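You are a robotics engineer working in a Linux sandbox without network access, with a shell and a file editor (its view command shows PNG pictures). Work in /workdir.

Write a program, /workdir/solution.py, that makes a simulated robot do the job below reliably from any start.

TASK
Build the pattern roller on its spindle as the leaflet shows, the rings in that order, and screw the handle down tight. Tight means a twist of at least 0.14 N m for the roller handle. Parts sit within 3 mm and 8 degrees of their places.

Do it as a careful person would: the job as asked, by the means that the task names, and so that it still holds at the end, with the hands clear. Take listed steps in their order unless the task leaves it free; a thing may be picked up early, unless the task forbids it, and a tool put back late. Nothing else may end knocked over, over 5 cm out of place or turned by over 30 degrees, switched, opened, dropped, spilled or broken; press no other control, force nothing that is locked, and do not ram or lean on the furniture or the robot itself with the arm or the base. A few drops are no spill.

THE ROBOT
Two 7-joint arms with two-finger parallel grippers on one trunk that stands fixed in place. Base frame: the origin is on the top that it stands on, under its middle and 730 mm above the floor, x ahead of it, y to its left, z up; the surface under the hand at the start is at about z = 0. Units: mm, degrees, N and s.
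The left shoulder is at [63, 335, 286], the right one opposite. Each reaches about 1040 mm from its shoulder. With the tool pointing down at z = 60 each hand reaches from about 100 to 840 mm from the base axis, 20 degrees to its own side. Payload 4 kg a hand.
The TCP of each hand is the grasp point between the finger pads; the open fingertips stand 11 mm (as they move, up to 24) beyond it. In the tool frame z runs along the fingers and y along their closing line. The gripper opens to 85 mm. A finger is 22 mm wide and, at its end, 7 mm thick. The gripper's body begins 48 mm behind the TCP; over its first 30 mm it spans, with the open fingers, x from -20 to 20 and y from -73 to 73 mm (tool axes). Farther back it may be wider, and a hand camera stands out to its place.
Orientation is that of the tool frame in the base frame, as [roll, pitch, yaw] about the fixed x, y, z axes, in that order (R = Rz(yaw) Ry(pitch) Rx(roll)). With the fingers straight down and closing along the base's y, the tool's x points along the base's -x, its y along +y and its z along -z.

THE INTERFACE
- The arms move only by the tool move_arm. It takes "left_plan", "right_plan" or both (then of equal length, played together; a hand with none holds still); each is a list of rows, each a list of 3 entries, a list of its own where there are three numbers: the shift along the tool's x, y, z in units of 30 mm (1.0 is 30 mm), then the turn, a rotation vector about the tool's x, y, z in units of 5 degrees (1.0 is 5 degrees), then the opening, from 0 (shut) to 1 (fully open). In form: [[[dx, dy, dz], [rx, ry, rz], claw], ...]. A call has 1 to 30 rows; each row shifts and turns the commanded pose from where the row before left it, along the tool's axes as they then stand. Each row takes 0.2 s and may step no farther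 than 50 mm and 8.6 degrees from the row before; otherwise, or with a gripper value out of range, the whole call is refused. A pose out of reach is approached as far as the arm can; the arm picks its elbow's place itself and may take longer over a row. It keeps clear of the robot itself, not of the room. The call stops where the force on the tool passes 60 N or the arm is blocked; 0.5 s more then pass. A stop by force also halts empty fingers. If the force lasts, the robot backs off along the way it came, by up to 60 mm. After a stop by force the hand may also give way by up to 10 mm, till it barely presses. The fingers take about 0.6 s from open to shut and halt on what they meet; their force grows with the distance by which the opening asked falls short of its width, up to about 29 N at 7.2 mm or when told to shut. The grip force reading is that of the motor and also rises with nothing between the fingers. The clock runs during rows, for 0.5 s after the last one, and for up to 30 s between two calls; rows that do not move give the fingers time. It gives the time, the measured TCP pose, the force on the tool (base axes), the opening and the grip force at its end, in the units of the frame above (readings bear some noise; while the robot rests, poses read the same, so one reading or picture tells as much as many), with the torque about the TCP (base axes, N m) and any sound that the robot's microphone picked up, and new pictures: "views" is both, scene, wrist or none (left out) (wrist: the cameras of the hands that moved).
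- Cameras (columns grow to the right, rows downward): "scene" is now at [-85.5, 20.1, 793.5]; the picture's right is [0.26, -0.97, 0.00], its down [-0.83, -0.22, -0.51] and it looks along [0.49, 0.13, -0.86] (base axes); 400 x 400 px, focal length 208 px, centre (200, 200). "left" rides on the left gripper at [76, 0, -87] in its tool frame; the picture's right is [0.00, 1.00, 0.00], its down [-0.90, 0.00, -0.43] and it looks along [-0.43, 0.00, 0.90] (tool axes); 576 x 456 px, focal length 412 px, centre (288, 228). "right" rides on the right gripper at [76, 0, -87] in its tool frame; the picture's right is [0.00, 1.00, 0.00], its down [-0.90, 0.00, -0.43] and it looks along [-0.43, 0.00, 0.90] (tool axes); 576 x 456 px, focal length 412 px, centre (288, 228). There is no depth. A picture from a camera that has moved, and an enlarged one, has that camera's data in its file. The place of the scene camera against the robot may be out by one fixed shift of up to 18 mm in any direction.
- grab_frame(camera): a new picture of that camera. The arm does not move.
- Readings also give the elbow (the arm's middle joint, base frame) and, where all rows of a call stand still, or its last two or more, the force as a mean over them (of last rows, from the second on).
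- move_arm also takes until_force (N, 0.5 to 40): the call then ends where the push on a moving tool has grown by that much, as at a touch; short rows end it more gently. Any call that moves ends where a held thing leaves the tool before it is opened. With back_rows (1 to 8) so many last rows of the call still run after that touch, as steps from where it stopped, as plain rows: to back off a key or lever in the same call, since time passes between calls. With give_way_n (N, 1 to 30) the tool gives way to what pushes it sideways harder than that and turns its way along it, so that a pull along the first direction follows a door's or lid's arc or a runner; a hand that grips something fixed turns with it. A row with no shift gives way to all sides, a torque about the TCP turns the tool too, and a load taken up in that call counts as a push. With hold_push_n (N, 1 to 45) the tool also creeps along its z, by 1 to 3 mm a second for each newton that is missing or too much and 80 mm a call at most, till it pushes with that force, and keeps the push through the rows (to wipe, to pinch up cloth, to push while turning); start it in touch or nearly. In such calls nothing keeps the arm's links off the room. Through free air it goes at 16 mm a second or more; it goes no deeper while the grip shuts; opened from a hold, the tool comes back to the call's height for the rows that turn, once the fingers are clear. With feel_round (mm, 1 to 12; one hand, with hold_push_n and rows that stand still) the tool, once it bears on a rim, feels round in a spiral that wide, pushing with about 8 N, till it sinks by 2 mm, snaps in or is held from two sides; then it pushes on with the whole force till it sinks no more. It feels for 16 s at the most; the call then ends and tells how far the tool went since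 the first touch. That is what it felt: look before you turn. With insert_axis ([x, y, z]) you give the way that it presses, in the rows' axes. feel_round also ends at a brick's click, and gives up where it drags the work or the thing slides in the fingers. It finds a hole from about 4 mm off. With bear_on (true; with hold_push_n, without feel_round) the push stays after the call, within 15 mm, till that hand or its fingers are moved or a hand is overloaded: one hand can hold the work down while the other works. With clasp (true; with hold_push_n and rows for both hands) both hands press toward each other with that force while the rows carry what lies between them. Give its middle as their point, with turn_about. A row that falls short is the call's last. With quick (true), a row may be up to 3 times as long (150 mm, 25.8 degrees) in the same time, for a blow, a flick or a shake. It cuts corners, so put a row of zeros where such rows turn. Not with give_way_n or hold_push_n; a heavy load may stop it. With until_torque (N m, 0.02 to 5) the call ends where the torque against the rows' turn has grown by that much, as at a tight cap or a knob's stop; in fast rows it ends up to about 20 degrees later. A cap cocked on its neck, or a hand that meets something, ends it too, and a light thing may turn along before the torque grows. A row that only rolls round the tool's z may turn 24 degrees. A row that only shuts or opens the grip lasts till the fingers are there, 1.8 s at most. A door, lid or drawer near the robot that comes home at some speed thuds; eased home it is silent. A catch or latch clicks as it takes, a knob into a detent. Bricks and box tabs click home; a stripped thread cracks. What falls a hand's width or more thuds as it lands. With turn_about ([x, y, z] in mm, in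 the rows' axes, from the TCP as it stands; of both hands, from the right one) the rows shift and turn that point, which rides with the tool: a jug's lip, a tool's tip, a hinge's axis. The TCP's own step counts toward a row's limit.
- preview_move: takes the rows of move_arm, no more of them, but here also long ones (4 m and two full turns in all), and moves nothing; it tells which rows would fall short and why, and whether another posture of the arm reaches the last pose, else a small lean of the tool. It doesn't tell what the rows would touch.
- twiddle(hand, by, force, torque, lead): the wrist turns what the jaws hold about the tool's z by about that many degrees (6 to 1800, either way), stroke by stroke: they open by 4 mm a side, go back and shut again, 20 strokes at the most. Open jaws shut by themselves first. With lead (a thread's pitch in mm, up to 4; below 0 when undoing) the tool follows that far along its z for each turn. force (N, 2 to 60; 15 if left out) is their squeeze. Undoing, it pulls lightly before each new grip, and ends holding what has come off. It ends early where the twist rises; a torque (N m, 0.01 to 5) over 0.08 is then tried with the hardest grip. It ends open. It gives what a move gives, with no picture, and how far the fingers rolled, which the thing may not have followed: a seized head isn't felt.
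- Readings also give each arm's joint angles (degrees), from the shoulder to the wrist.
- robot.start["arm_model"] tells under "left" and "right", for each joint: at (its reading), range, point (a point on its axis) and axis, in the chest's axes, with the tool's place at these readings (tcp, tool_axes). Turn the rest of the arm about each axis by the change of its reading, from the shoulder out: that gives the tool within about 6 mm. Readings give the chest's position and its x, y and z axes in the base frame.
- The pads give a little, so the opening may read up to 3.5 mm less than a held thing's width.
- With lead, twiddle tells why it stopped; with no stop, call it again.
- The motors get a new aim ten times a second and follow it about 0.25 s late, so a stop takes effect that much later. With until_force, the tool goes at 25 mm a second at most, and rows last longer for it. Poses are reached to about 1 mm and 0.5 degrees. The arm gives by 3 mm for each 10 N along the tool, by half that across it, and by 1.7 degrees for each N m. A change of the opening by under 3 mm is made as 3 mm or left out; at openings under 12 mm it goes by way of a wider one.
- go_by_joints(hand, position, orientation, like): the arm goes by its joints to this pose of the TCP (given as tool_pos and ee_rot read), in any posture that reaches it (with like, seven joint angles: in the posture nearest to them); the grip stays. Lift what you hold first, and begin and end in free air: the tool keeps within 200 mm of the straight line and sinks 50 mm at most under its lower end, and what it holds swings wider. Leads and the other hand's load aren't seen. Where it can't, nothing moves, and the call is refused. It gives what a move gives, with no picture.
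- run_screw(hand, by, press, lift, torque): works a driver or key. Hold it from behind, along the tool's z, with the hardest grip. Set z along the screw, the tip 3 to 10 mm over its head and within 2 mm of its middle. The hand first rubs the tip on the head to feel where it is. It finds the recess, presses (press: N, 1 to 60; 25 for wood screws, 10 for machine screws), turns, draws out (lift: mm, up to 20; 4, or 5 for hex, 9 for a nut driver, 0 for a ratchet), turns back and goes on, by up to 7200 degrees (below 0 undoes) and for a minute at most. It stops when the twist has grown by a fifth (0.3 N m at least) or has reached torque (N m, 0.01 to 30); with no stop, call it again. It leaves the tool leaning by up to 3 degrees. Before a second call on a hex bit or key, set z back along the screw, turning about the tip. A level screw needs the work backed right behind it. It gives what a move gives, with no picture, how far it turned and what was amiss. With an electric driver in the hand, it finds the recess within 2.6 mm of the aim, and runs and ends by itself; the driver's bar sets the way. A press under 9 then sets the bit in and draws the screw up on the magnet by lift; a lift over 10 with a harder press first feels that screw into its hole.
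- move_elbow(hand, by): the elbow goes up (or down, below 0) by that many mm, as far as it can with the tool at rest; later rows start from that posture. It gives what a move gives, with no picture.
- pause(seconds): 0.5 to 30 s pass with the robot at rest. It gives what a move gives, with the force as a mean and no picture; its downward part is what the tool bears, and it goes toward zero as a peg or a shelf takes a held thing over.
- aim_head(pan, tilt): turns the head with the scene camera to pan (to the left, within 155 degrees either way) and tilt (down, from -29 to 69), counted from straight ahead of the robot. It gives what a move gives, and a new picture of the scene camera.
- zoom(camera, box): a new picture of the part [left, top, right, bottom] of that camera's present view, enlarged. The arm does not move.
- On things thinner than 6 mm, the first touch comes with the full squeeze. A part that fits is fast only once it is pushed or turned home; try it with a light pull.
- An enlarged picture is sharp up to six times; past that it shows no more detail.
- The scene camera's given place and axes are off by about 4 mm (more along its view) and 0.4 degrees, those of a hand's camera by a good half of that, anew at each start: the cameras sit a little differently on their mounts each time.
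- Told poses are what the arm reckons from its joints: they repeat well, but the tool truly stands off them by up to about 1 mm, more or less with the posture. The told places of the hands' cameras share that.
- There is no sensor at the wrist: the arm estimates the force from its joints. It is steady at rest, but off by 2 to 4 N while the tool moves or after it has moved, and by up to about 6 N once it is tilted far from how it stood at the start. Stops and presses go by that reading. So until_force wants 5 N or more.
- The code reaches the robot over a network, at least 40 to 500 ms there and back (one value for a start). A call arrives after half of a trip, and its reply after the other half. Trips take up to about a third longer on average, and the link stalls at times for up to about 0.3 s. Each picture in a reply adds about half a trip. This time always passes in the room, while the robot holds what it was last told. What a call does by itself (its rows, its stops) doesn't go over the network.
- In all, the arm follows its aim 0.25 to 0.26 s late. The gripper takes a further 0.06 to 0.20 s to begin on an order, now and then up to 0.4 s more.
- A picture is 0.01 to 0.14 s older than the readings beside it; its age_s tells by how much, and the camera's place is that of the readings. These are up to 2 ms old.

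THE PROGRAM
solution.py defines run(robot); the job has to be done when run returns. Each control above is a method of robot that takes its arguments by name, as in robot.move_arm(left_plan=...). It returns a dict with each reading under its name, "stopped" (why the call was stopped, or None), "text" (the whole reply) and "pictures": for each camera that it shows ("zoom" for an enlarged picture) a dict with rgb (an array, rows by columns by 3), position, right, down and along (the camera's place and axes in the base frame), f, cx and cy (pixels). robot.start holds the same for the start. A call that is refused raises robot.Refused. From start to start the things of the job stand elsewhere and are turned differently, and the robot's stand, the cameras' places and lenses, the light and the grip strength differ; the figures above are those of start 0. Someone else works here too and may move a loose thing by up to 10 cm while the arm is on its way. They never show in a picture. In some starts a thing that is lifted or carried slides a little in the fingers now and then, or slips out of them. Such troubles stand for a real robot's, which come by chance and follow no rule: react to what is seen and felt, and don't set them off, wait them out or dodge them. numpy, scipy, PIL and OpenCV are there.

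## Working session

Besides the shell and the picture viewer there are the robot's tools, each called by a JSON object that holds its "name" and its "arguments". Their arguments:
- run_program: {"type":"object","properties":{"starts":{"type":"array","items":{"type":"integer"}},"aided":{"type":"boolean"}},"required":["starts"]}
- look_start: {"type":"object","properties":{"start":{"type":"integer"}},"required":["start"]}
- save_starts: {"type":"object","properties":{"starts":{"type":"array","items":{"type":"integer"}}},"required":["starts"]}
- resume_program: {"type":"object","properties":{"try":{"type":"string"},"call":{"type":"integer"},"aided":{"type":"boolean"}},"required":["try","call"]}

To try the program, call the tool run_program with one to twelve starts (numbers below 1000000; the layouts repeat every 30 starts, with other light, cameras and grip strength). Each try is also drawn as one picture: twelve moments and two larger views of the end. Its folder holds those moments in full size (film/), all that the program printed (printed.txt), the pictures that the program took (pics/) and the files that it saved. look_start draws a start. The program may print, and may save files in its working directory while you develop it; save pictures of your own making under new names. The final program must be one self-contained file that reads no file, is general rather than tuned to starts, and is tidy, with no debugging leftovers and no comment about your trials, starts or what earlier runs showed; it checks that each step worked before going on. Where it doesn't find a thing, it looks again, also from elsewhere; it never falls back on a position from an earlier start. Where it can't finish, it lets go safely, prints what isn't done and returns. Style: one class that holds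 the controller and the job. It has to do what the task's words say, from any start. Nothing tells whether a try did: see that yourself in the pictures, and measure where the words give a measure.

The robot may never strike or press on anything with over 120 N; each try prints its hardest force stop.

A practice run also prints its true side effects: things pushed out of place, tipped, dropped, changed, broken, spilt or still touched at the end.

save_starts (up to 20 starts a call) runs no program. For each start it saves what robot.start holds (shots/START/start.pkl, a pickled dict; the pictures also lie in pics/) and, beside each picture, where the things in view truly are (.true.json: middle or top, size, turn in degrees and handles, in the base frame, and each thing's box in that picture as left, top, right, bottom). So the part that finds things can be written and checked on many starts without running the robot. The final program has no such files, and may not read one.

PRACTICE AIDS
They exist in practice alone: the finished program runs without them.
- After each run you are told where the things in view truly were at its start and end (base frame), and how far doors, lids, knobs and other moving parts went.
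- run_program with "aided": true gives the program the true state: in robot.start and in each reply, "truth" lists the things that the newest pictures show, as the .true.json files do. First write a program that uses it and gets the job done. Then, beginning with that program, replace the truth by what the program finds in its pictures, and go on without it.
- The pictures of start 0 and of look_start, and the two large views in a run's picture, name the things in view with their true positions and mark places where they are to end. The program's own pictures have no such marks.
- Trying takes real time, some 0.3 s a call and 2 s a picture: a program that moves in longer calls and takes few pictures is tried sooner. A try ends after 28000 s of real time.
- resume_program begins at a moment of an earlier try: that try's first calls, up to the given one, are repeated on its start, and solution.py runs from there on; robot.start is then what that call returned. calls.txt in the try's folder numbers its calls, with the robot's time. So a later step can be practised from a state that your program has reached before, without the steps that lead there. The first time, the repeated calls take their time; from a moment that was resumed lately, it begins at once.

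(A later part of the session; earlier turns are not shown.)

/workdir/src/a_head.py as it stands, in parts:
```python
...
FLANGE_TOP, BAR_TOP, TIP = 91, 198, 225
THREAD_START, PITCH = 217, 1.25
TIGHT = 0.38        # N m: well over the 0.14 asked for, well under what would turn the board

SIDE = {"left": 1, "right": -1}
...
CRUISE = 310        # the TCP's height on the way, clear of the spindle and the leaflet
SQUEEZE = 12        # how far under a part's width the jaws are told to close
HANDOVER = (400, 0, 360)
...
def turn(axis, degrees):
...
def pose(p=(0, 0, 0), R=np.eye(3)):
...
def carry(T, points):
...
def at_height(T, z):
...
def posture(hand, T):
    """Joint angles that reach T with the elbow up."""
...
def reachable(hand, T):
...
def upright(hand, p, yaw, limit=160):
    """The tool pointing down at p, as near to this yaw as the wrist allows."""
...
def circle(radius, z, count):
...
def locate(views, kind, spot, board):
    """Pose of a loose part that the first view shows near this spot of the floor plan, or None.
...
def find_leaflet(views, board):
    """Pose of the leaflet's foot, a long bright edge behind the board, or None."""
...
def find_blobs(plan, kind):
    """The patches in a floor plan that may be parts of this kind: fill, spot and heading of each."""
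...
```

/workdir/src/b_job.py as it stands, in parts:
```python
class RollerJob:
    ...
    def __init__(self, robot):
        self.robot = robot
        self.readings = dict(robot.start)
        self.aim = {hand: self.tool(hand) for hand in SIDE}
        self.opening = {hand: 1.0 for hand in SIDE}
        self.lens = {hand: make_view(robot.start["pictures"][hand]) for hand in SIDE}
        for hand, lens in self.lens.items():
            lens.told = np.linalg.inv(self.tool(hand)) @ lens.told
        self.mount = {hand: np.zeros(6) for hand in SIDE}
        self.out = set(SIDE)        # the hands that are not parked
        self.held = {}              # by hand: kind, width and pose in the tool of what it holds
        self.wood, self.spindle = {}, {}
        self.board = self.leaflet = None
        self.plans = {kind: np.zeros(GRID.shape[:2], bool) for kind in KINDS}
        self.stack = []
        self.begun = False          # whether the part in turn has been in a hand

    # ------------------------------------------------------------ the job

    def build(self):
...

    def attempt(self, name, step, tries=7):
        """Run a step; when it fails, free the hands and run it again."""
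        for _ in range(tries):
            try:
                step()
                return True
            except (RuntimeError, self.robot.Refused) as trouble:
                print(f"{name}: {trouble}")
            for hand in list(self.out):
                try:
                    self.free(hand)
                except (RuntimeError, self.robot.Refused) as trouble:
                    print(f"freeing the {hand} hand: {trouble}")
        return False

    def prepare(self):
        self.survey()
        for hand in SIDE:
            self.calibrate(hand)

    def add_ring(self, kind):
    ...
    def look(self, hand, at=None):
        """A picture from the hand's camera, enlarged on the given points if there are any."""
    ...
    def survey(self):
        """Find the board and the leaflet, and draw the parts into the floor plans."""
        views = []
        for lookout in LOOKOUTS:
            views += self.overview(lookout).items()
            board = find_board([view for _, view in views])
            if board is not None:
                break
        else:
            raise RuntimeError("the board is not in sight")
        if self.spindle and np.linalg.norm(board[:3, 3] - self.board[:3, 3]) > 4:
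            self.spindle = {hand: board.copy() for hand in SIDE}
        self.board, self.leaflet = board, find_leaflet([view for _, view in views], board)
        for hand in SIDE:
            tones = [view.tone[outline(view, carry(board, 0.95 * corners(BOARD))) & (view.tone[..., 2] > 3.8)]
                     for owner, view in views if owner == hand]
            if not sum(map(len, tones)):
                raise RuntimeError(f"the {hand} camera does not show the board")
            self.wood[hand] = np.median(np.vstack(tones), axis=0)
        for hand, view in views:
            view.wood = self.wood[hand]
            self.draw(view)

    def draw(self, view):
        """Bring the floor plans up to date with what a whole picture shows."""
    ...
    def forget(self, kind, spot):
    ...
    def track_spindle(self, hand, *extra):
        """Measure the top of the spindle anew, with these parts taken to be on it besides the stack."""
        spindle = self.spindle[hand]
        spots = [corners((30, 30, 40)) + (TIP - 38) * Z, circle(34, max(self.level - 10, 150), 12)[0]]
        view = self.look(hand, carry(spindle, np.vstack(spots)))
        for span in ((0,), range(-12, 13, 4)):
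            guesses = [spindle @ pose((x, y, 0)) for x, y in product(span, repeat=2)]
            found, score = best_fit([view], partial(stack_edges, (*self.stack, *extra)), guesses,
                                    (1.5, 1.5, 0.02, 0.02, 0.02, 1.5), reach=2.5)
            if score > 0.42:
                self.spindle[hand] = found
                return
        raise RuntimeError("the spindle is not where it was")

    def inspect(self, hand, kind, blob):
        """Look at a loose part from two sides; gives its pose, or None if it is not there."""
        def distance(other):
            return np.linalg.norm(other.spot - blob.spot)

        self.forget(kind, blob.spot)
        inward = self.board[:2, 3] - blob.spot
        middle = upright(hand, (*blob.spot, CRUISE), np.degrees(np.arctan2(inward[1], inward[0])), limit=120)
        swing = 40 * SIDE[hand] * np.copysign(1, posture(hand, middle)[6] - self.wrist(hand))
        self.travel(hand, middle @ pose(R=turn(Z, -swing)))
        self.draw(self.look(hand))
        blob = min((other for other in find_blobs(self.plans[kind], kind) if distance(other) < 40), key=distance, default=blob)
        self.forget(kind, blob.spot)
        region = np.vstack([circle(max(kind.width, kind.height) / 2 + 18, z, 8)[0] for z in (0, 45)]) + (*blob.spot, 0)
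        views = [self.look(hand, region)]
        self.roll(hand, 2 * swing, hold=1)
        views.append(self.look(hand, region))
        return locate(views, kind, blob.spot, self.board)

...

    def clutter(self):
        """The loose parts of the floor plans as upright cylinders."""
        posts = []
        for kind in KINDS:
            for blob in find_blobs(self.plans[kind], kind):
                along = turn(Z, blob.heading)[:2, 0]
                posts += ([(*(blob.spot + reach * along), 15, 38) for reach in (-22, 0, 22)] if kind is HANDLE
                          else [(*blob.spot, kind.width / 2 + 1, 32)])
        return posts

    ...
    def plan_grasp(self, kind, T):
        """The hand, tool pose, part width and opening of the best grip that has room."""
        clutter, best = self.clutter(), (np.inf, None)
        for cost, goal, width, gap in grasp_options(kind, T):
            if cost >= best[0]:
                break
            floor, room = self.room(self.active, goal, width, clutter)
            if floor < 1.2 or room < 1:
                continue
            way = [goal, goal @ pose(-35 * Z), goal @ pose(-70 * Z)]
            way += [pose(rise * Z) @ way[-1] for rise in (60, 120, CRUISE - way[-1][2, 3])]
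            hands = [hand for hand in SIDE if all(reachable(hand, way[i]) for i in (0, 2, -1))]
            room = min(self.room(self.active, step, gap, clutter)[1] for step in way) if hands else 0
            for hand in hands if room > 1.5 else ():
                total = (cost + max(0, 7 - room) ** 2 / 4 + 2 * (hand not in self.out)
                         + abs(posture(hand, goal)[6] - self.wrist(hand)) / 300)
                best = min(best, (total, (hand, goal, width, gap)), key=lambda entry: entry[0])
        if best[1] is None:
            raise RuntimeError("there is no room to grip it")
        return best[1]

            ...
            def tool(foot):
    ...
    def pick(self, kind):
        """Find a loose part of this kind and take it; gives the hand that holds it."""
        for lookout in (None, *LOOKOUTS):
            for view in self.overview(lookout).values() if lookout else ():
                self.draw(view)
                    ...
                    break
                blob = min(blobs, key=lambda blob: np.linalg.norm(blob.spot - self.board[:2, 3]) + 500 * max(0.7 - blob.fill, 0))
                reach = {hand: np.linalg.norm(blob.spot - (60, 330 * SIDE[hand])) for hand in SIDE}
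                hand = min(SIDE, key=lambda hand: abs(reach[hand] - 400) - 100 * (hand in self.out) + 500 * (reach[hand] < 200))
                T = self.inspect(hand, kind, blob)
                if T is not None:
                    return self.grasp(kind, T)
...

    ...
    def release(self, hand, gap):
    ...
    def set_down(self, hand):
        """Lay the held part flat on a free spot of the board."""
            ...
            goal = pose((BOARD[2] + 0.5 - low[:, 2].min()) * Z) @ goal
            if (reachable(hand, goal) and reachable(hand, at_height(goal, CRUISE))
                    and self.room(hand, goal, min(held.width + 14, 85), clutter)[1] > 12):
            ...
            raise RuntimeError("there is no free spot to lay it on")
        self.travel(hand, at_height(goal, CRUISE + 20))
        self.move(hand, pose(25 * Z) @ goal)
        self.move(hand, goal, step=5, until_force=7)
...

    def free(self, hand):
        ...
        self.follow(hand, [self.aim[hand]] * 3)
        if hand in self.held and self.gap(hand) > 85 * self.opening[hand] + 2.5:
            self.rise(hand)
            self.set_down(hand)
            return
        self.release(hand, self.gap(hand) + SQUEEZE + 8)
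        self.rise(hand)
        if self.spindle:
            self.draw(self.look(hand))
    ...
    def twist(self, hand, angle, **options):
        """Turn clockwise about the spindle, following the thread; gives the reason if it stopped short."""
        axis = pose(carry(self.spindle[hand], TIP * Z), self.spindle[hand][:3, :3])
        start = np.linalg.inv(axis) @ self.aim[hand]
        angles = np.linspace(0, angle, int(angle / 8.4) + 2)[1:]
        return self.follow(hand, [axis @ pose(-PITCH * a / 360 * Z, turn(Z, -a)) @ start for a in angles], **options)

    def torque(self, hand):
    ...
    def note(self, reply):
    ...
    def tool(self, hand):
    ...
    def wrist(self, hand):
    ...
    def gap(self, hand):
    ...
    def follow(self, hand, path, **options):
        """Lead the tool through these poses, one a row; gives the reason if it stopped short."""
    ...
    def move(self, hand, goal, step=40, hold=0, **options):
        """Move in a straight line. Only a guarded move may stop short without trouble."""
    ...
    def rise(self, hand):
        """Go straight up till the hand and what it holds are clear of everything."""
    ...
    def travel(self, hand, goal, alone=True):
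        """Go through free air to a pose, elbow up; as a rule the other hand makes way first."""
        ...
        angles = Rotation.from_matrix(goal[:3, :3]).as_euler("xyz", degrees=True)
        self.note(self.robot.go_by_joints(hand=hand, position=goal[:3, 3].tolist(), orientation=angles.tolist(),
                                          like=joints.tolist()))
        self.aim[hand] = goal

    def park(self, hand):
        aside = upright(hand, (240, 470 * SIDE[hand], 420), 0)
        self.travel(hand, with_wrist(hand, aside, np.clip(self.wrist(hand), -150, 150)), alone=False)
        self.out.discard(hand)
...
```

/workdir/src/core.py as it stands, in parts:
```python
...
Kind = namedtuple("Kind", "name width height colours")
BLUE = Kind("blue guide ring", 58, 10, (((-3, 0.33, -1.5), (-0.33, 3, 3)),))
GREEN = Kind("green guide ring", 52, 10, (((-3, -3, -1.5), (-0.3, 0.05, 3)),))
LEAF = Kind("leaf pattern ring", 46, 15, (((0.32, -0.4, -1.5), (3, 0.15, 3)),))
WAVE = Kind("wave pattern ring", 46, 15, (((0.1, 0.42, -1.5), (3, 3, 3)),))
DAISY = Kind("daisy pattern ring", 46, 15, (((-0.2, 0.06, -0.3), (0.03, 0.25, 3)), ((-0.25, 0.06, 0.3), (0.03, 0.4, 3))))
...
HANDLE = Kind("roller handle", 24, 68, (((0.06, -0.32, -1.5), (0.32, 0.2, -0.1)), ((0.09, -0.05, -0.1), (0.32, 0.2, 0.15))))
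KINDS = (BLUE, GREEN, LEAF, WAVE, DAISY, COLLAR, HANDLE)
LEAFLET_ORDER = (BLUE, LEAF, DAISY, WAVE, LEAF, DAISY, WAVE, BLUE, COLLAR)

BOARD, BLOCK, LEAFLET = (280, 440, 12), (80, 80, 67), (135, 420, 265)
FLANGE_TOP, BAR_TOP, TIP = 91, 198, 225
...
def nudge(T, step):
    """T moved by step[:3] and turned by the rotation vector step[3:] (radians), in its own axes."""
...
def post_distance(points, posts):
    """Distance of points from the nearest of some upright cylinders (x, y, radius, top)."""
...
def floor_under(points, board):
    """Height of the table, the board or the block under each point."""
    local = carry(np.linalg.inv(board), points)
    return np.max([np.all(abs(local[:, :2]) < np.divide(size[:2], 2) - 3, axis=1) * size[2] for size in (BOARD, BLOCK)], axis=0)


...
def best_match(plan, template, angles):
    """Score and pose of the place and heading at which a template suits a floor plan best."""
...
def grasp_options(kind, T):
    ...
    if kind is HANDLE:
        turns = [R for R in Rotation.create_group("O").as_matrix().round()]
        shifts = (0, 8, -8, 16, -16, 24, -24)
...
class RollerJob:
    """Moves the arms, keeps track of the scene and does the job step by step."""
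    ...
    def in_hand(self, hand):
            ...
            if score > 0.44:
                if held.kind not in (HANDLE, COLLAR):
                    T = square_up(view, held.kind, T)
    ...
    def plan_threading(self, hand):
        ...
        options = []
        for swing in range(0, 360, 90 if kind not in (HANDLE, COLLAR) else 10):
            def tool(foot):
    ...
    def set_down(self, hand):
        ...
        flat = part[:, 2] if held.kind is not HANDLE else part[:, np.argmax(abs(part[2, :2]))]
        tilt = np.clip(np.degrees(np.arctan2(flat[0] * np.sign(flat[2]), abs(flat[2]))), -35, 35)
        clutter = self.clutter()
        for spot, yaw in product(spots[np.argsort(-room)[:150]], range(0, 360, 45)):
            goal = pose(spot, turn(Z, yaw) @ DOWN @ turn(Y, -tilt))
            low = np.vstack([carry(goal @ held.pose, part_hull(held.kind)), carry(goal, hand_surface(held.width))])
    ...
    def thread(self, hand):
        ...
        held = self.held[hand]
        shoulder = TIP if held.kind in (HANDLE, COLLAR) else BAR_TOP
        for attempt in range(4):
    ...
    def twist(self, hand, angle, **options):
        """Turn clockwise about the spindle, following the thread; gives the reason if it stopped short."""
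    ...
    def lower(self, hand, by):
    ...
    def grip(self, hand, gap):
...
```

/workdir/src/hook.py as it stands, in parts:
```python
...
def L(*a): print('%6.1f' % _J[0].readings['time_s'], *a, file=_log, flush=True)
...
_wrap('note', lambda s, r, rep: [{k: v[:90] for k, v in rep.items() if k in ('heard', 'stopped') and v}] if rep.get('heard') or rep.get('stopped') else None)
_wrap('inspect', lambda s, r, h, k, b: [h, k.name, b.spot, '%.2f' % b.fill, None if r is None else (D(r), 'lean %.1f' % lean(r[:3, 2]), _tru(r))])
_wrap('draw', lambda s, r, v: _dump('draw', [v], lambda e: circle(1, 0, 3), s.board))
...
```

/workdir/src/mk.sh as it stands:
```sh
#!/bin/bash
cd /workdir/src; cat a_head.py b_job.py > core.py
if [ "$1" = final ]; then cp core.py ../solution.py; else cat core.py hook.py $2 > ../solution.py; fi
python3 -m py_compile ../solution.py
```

```bash
cd /workdir && python3 - <<'E'
s=open('src/b_job.py').read()
def rep(old,new,n=1):
    global s
    assert s.count(old)==n,(old,s.count(old))
    s=s.replace(old,new)
rep('''        self.begun = False          # whether the part in turn has been in a hand
''','''        self.begun = False          # whether the part in turn has been in a hand
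        self.lost = False           # whether the spindle has gone from where it was measured
        self.refused = {hand: [] for hand in SIDE}      # places to which the arm found no way
''')
a=s.index('    def attempt(self'); b=s.index('    def prepare(self')
s=s[:a]+'''    def attempt(self, name, step, tries=7):
        """Run a step; when it fails, free the hands and run it again."""
        for _ in range(tries):
            if not self.held and self.succeeds(name, step):
                return True
            for hand in (*self.out.difference(self.held), *reversed(self.held)):
                self.succeeds(f"freeing the {hand} hand", partial(self.free, hand))
            if self.lost and not self.held:
                self.succeeds("finding the board again", self.survey)
        return False

    def succeeds(self, name, step):
        try:
            step()
        except (RuntimeError, ValueError, self.robot.Refused) as trouble:
            print(f"{name}: {trouble}")
            return False
        return True

'''+s[b:]
rep('''        self.board, self.leaflet = board, find_leaflet([view for _, view in views], board)
''','''        self.board, self.leaflet, self.lost = board, find_leaflet([view for _, view in views], board), False
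''')
rep('''        raise RuntimeError("the spindle is not where it was")''','''        self.lost = True
        raise RuntimeError("the spindle is not where it was")''')
rep('''    def inspect(self, hand, kind, blob):
        """Look at a loose part from two sides; gives its pose, or None if it is not there."""
        def distance(other):
            return np.linalg.norm(other.spot - blob.spot)

        self.forget(kind, blob.spot)
        inward = self.board[:2, 3] - blob.spot
        middle = upright(hand, (*blob.spot, CRUISE), np.degrees(np.arctan2(inward[1], inward[0])), limit=120)
        swing = 40 * SIDE[hand] * np.copysign(1, posture(hand, middle)[6] - self.wrist(hand))
        self.travel(hand, middle @ pose(R=turn(Z, -swing)))
        self.draw(self.look(hand))
        blob = min((other for other in find_blobs(self.plans[kind], kind) if distance(other) < 40), key=distance, default=blob)
        self.forget(kind, blob.spot)
        region = np.vstack([circle(max(kind.width, kind.height) / 2 + 18, z, 8)[0] for z in (0, 45)]) + (*blob.spot, 0)
''','''    def viewpoint(self, spot):
        """The hand and tool pose from which to look at a spot of the floor plan."""
        inward, options = self.board[:2, 3] - spot, []
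        for hand in SIDE:
            T = upright(hand, (*spot, CRUISE), np.degrees(np.arctan2(inward[1], inward[0])), limit=120)
            reach = np.linalg.norm(spot - (60, 330 * SIDE[hand]))
            cost = abs(reach - 400) - 100 * (hand in self.out) + 500 * (reach < 200)
            options.append((not self.can_reach(hand, T), cost, hand, T))
        return min(options)[2:]

    def inspect(self, kind, spot):
        """Look at a loose part from two sides; gives its pose, or None if it is not there."""
        self.forget(kind, spot)
        hand, middle = self.viewpoint(spot)
        swing = 40 * SIDE[hand] * np.copysign(1, posture(hand, middle)[6] - self.wrist(hand))
        self.travel(hand, middle @ pose(R=turn(Z, -swing)))
        self.draw(self.look(hand))
        near = [blob.spot for blob in find_blobs(self.plans[kind], kind) if np.linalg.norm(blob.spot - spot) < 40]
        spot = near[0] if near else spot
        self.forget(kind, spot)
        region = np.vstack([circle(max(kind.width, kind.height) / 2 + 18, z, 8)[0] for z in (0, 45)]) + (*spot, 0)
''')
rep('locate(views, kind, blob.spot, self.board)','locate(views, kind, spot, self.board)')
rep('''                blob = min(blobs, key=lambda blob: np.linalg.norm(blob.spot - self.board[:2, 3]) + 500 * max(0.7 - blob.fill, 0))
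                reach = {hand: np.linalg.norm(blob.spot - (60, 330 * SIDE[hand])) for hand in SIDE}
                hand = min(SIDE, key=lambda hand: abs(reach[hand] - 400) - 100 * (hand in self.out) + 500 * (reach[hand] < 200))
                T = self.inspect(hand, kind, blob)
''','''                costs = [np.linalg.norm(blob.spot - self.board[:2, 3]) + 500 * max(0.7 - blob.fill, 0) for blob in blobs]
                T = self.inspect(kind, blobs[np.argmin(costs)].spot)
''')
rep('''    def clutter(self):''','''    def can_reach(self, hand, T):
        return reachable(hand, T) and all(np.linalg.norm(T[:3, 3] - place) > 20 for place in self.refused[hand])

    def clutter(self):''')
rep("if all(reachable(hand, way[i]) for i in (0, 2, -1))]","if all(self.can_reach(hand, way[i]) for i in (0, 2, -1))]")
rep("if (reachable(hand, goal) and reachable(hand, at_height(goal, CRUISE))","if (reachable(hand, goal) and self.can_reach(hand, at_height(goal, CRUISE))")
rep("        self.travel(hand, at_height(goal, CRUISE + 20))\n","        self.travel(hand, at_height(goal, CRUISE + 15))\n")
rep('''        if hand in self.held and self.gap(hand) > 85 * self.opening[hand] + 2.5:
            self.rise(hand)
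            self.set_down(hand)
            return
        self.release(hand, self.gap(hand) + SQUEEZE + 8)
        self.rise(hand)
''','''        if list(self.held) == [hand] and self.gap(hand) > 85 * self.opening[hand] + 2.5:
            self.rise(hand)
            self.set_down(hand)
            return
        self.release(hand, self.gap(hand) + SQUEEZE + 8)
        if self.aim[hand][2, 3] < HANDOVER[2] + 40:
            self.move(hand, self.aim[hand] @ pose(-70 * Z))
        self.rise(hand)
''')
rep('''        """Turn clockwise about the spindle, following the thread; gives the reason if it stopped short."""
        axis = pose(carry(self.spindle[hand], TIP * Z), self.spindle[hand][:3, :3])
        start = np.linalg.inv(axis) @ self.aim[hand]
        angles = np.linspace(0, angle, int(angle / 8.4) + 2)[1:]
        return self.follow(hand, [axis @ pose(-PITCH * a / 360 * Z, turn(Z, -a)) @ start for a in angles], **options)
''','''        """Turn the tool clockwise about the spindle; gives the reason if it stopped short."""
        axis = pose(self.aim[hand][:3, 3] - self.tool(hand)[:3, 3]) @ self.spindle[hand]
        start = np.linalg.inv(axis) @ self.aim[hand]
        angles = np.linspace(0, angle, int(angle / 8.4) + 2)[1:]
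        return self.follow(hand, [axis @ pose(R=turn(Z, -a)) @ start for a in angles], **options)
''')
rep('''        self.note(self.robot.go_by_joints(hand=hand, position=goal[:3, 3].tolist(), orientation=angles.tolist(),
                                          like=joints.tolist()))
''','''        try:
            self.note(self.robot.go_by_joints(hand=hand, position=goal[:3, 3].tolist(), orientation=angles.tolist(),
                                              like=joints.tolist()))
        except self.robot.Refused:
            self.refused[hand].append(goal[:3, 3])
            raise
''')
rep("aside = upright(hand, (240, 470 * SIDE[hand], 420), 0)","aside = upright(hand, (200, 620 * SIDE[hand], 420), 0)")
open('src/b_job.py','w').write(s)
s=open('src/a_head.py').read()
rep("THREAD_START, PITCH = 217, 1.25\n","THREAD_START = 217  # the height of the handle's foot where it meets the thread\n")
open('src/a_head.py','w').write(s)
s=open('src/hook.py').read()
rep("lambda s, r, h, k, b: [h, k.name, b.spot, '%.2f' % b.fill,","lambda s, r, k, b: [s.active, k.name, b,")
open('src/hook.py','w').write(s)
E
src/mk.sh dev; awk 'length>120 {print FILENAME": "FNR": "$0}' src/a_head.py src/b_job.py; grep -n "Refused" start0/* -r 2>/dev/null | head -3
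```

```text
src/a_head.py: 26: DAISY = Kind("daisy pattern ring", 46, 15, (((-0.2, 0.06, -0.3), (0.03, 0.25, 3)), ((-0.25, 0.06, 0.3), (0.03, 0.4, 3))))
src/a_head.py: 28: HANDLE = Kind("roller handle", 24, 68, (((0.06, -0.32, -1.5), (0.32, 0.2, -0.1)), ((0.09, -0.05, -0.1), (0.32, 0.2, 0.15))))
src/a_head.py: 296:     rims = [circle(kind.width / 2 - 0.1, top - 0.3, 60) for kind, top in zip(stack, tops) if kind not in (COLLAR, HANDLE)]
src/a_head.py: 384:     return np.max([np.all(abs(local[:, :2]) < np.divide(size[:2], 2) - 3, axis=1) * size[2] for size in (BOARD, BLOCK)], axis=0)
src/a_head.py: 394:         maps.append(ndimage.gaussian_filter(ndimage.maximum_filter(slope / (slope + 0.12), int(1.5 * scale) + 1), scale))
src/a_head.py: 480:     score, board = best_match(np.clip(wood, -1, 1), np.pad(inside, 8, constant_values=-1) / inside.size, range(-88, 91, 4))
src/b_job.py: 379:                 turning = abs(wrist + 100 * SIDE[hand]) if kind is HANDLE else abs(wrist - self.wrist(hand)) + abs(wrist)
src/b_job.py: 384:         while foot > seat and self.room(hand, pose((foot - 1) * Z) @ goal, held.width)[1] > (1 if foot < seat + 9 else 3):
src/b_job.py: 401:                 costs = [np.linalg.norm(blob.spot - self.board[:2, 3]) + 500 * max(0.7 - blob.fill, 0) for blob in blobs]
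src/b_job.py: 455:         room = np.minimum(post_distance(spots, [(*self.board[:2, 3], 70, 99), *(post[:3] + (99,) for post in self.clutter())]), 70)
src/b_job.py: 594:         stopped = self.follow(hand, [nudge(start, change * i / count) for i in range(1, count + 1)] + [goal] * hold, **options)
```

```bash
cd /workdir && python3 - <<'E'
def rep(old,new,n=1):
    global s
    assert s.count(old)==n,(old,s.count(old))
    s=s.replace(old,new)
s=open('src/a_head.py').read()
rep('''DAISY = Kind("daisy pattern ring", 46, 15, (((-0.2, 0.06, -0.3), (0.03, 0.25, 3)), ((-0.25, 0.06, 0.3), (0.03, 0.4, 3))))
COLLAR = Kind("brass collar", 34, 10, (((-0.25, -3, -1.5), (0.32, -0.42, 3)), ((-0.25, -3, 0.25), (0.0, -0.04, 3))))
HANDLE = Kind("roller handle", 24, 68, (((0.06, -0.32, -1.5), (0.32, 0.2, -0.1)), ((0.09, -0.05, -0.1), (0.32, 0.2, 0.15))))
''','''DAISY = Kind("daisy pattern ring", 46, 15, (((-0.2, 0.06, -0.3), (0.03, 0.25, 3)),
                                            ((-0.25, 0.06, 0.3), (0.03, 0.4, 3))))
COLLAR = Kind("brass collar", 34, 10, (((-0.25, -3, -1.5), (0.32, -0.42, 3)),
                                       ((-0.25, -3, 0.25), (0.0, -0.04, 3))))
HANDLE = Kind("roller handle", 24, 68, (((0.06, -0.32, -1.5), (0.32, 0.2, -0.1)),
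                                        ((0.09, -0.05, -0.1), (0.32, 0.2, 0.15))))
''')
rep('''    rims = [circle(kind.width / 2 - 0.1, top - 0.3, 60) for kind, top in zip(stack, tops) if kind not in (COLLAR, HANDLE)]
''','''    rims = [circle(kind.width / 2 - 0.1, top - 0.3, 60) for kind, top in zip(stack, tops) if kind in RINGS]
''')
rep('''KINDS = (BLUE, GREEN, LEAF, WAVE, DAISY, COLLAR, HANDLE)
''','''RINGS = (BLUE, GREEN, LEAF, WAVE, DAISY)
KINDS = (*RINGS, COLLAR, HANDLE)
''')
rep('''    local = carry(np.linalg.inv(board), points)
    return np.max([np.all(abs(local[:, :2]) < np.divide(size[:2], 2) - 3, axis=1) * size[2] for size in (BOARD, BLOCK)], axis=0)
''','''    aside = abs(carry(np.linalg.inv(board), points)[:, :2])
    return np.max([np.all(aside < np.divide(size[:2], 2) - 3, axis=1) * size[2] for size in (BOARD, BLOCK)], axis=0)
''')
rep('''        maps.append(ndimage.gaussian_filter(ndimage.maximum_filter(slope / (slope + 0.12), int(1.5 * scale) + 1), scale))
''','''        widened = ndimage.maximum_filter(slope / (slope + 0.12), int(1.5 * scale) + 1)
        maps.append(ndimage.gaussian_filter(widened, scale))
''')
rep('''    score, board = best_match(np.clip(wood, -1, 1), np.pad(inside, 8, constant_values=-1) / inside.size, range(-88, 91, 4))
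''','''    template = np.pad(inside, 8, constant_values=-1) / inside.size
    score, board = best_match(np.clip(wood, -1, 1), template, range(-88, 91, 4))
''')
rep("turns = [R for R in Rotation.create_group(\"O\").as_matrix().round()]","turns = Rotation.create_group(\"O\").as_matrix().round()")
open('src/a_head.py','w').write(s)
s=open('src/b_job.py').read()
rep("if held.kind not in (HANDLE, COLLAR):","if held.kind in RINGS:")
rep("90 if kind not in (HANDLE, COLLAR) else 10","90 if kind in RINGS else 10")
rep("shoulder = TIP if held.kind in (HANDLE, COLLAR) else BAR_TOP","shoulder = BAR_TOP if held.kind in RINGS else TIP")
rep('''                turning = abs(wrist + 100 * SIDE[hand]) if kind is HANDLE else abs(wrist - self.wrist(hand)) + abs(wrist)
                options.append((turning, tool(0)))
''','''                wanted = (-100 * SIDE[hand],) if kind is HANDLE else (0, self.wrist(hand))
                options.append((sum(abs(wrist - angle) for angle in wanted), tool(0)))
''')
rep('''        while foot > seat and self.room(hand, pose((foot - 1) * Z) @ goal, held.width)[1] > (1 if foot < seat + 9 else 3):
            foot = max(foot - 1, seat)
''','''        while foot > seat:
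            if self.room(hand, pose((foot - 1) * Z) @ goal, held.width)[1] <= (1 if foot < seat + 9 else 3):
                break
            foot = max(foot - 1, seat)
''')
rep('''                costs = [np.linalg.norm(blob.spot - self.board[:2, 3]) + 500 * max(0.7 - blob.fill, 0) for blob in blobs]
''','''                costs = [np.linalg.norm(b.spot - self.board[:2, 3]) + 500 * max(0.7 - b.fill, 0) for b in blobs]
''')
rep('''        room = np.minimum(post_distance(spots, [(*self.board[:2, 3], 70, 99), *(post[:3] + (99,) for post in self.clutter())]), 70)
''','''        clutter = self.clutter()
        room = np.minimum(post_distance(spots, [(*self.board[:2, 3], 70, TIP), *clutter]), 70)
''')
rep('''-35, 35)
        clutter = self.clutter()
''','''-35, 35)
''')
rep('''        stopped = self.follow(hand, [nudge(start, change * i / count) for i in range(1, count + 1)] + [goal] * hold, **options)
''','''        path = [nudge(start, change * i / count) for i in range(1, count + 1)]
        stopped = self.follow(hand, path + [goal] * hold, **options)
''')
open('src/b_job.py','w').write(s)
E
cat > src/x3.py <<'E'


# ---- fault injection (dev)
_rng = [None]; _DONE = set(); _ARM = [None]
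_thread, _align, _inh, _ho = RollerJob.thread, RollerJob.align, RollerJob.in_hand, RollerJob.hand_over
def _slip(self, hand):
    w = self.held[hand].width; self.grip(hand, w + 10); self.follow(hand, [self.aim[hand]] * 4); self.grip(hand, w - SQUEEZE)
def _draw(self, key, p, modes):
    if _rng[0] is None: _rng[0] = np.random.default_rng(int(abs(np.sum(self.robot.start['left_tool_pos'])) * 10))
    first = key not in _DONE; _DONE.add(key)
    m = _rng[0].choice(modes) if first and _rng[0].random() < p else None
    if m: L('$$$$ inject', key, m); print('inject', key, m)
    return m
def thread(self, hand):
    k = self.held[hand].kind
    _ARM[0] = _draw(self, len(self.stack), .3 if k in RINGS else .5, ['lift', 'side', 'over', 'rot', 'rot'] if k in RINGS else ['side', 'over'])
    if _ARM[0] == 'lift': _ARM[0] = None; _slip(self, hand)
    return _thread(self, hand)
def in_hand(self, hand):
    r = _inh(self, hand)
    if _ARM[0] == 'side': _ARM[0] = None; _slip(self, hand)
    return r
def align(self, hand, goal):
    if _ARM[0] == 'over':
        _ARM[0] = None; self.move(hand, pose((*_rng[0].uniform(-5, 5, 2), -10)) @ self.aim[hand]); _slip(self, hand)
    r = _align(self, hand, goal)
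    if _ARM[0] == 'rot':
        _ARM[0] = None; self.twist(hand, 40 * SIDE[hand] * -np.sign(self.wrist(hand))); self.lower(hand, 22); self.release(hand, self.held[hand].width + 10); raise RuntimeError('injected')
    return r
def hand_over(self, giver):
    _ARM[0] = _draw(self, 'ho', .4, ['side']); return _ho(self, giver)
RollerJob.thread, RollerJob.align, RollerJob.in_hand, RollerJob.hand_over = thread, align, in_hand, hand_over
E
src/mk.sh dev x3.py; awk 'length>120 {print FILENAME": "FNR": "$0}' src/a_head.py src/b_job.py; python3 -m pyflakes src/core.py
```

```text
python3.13: No module named pyflakes
```

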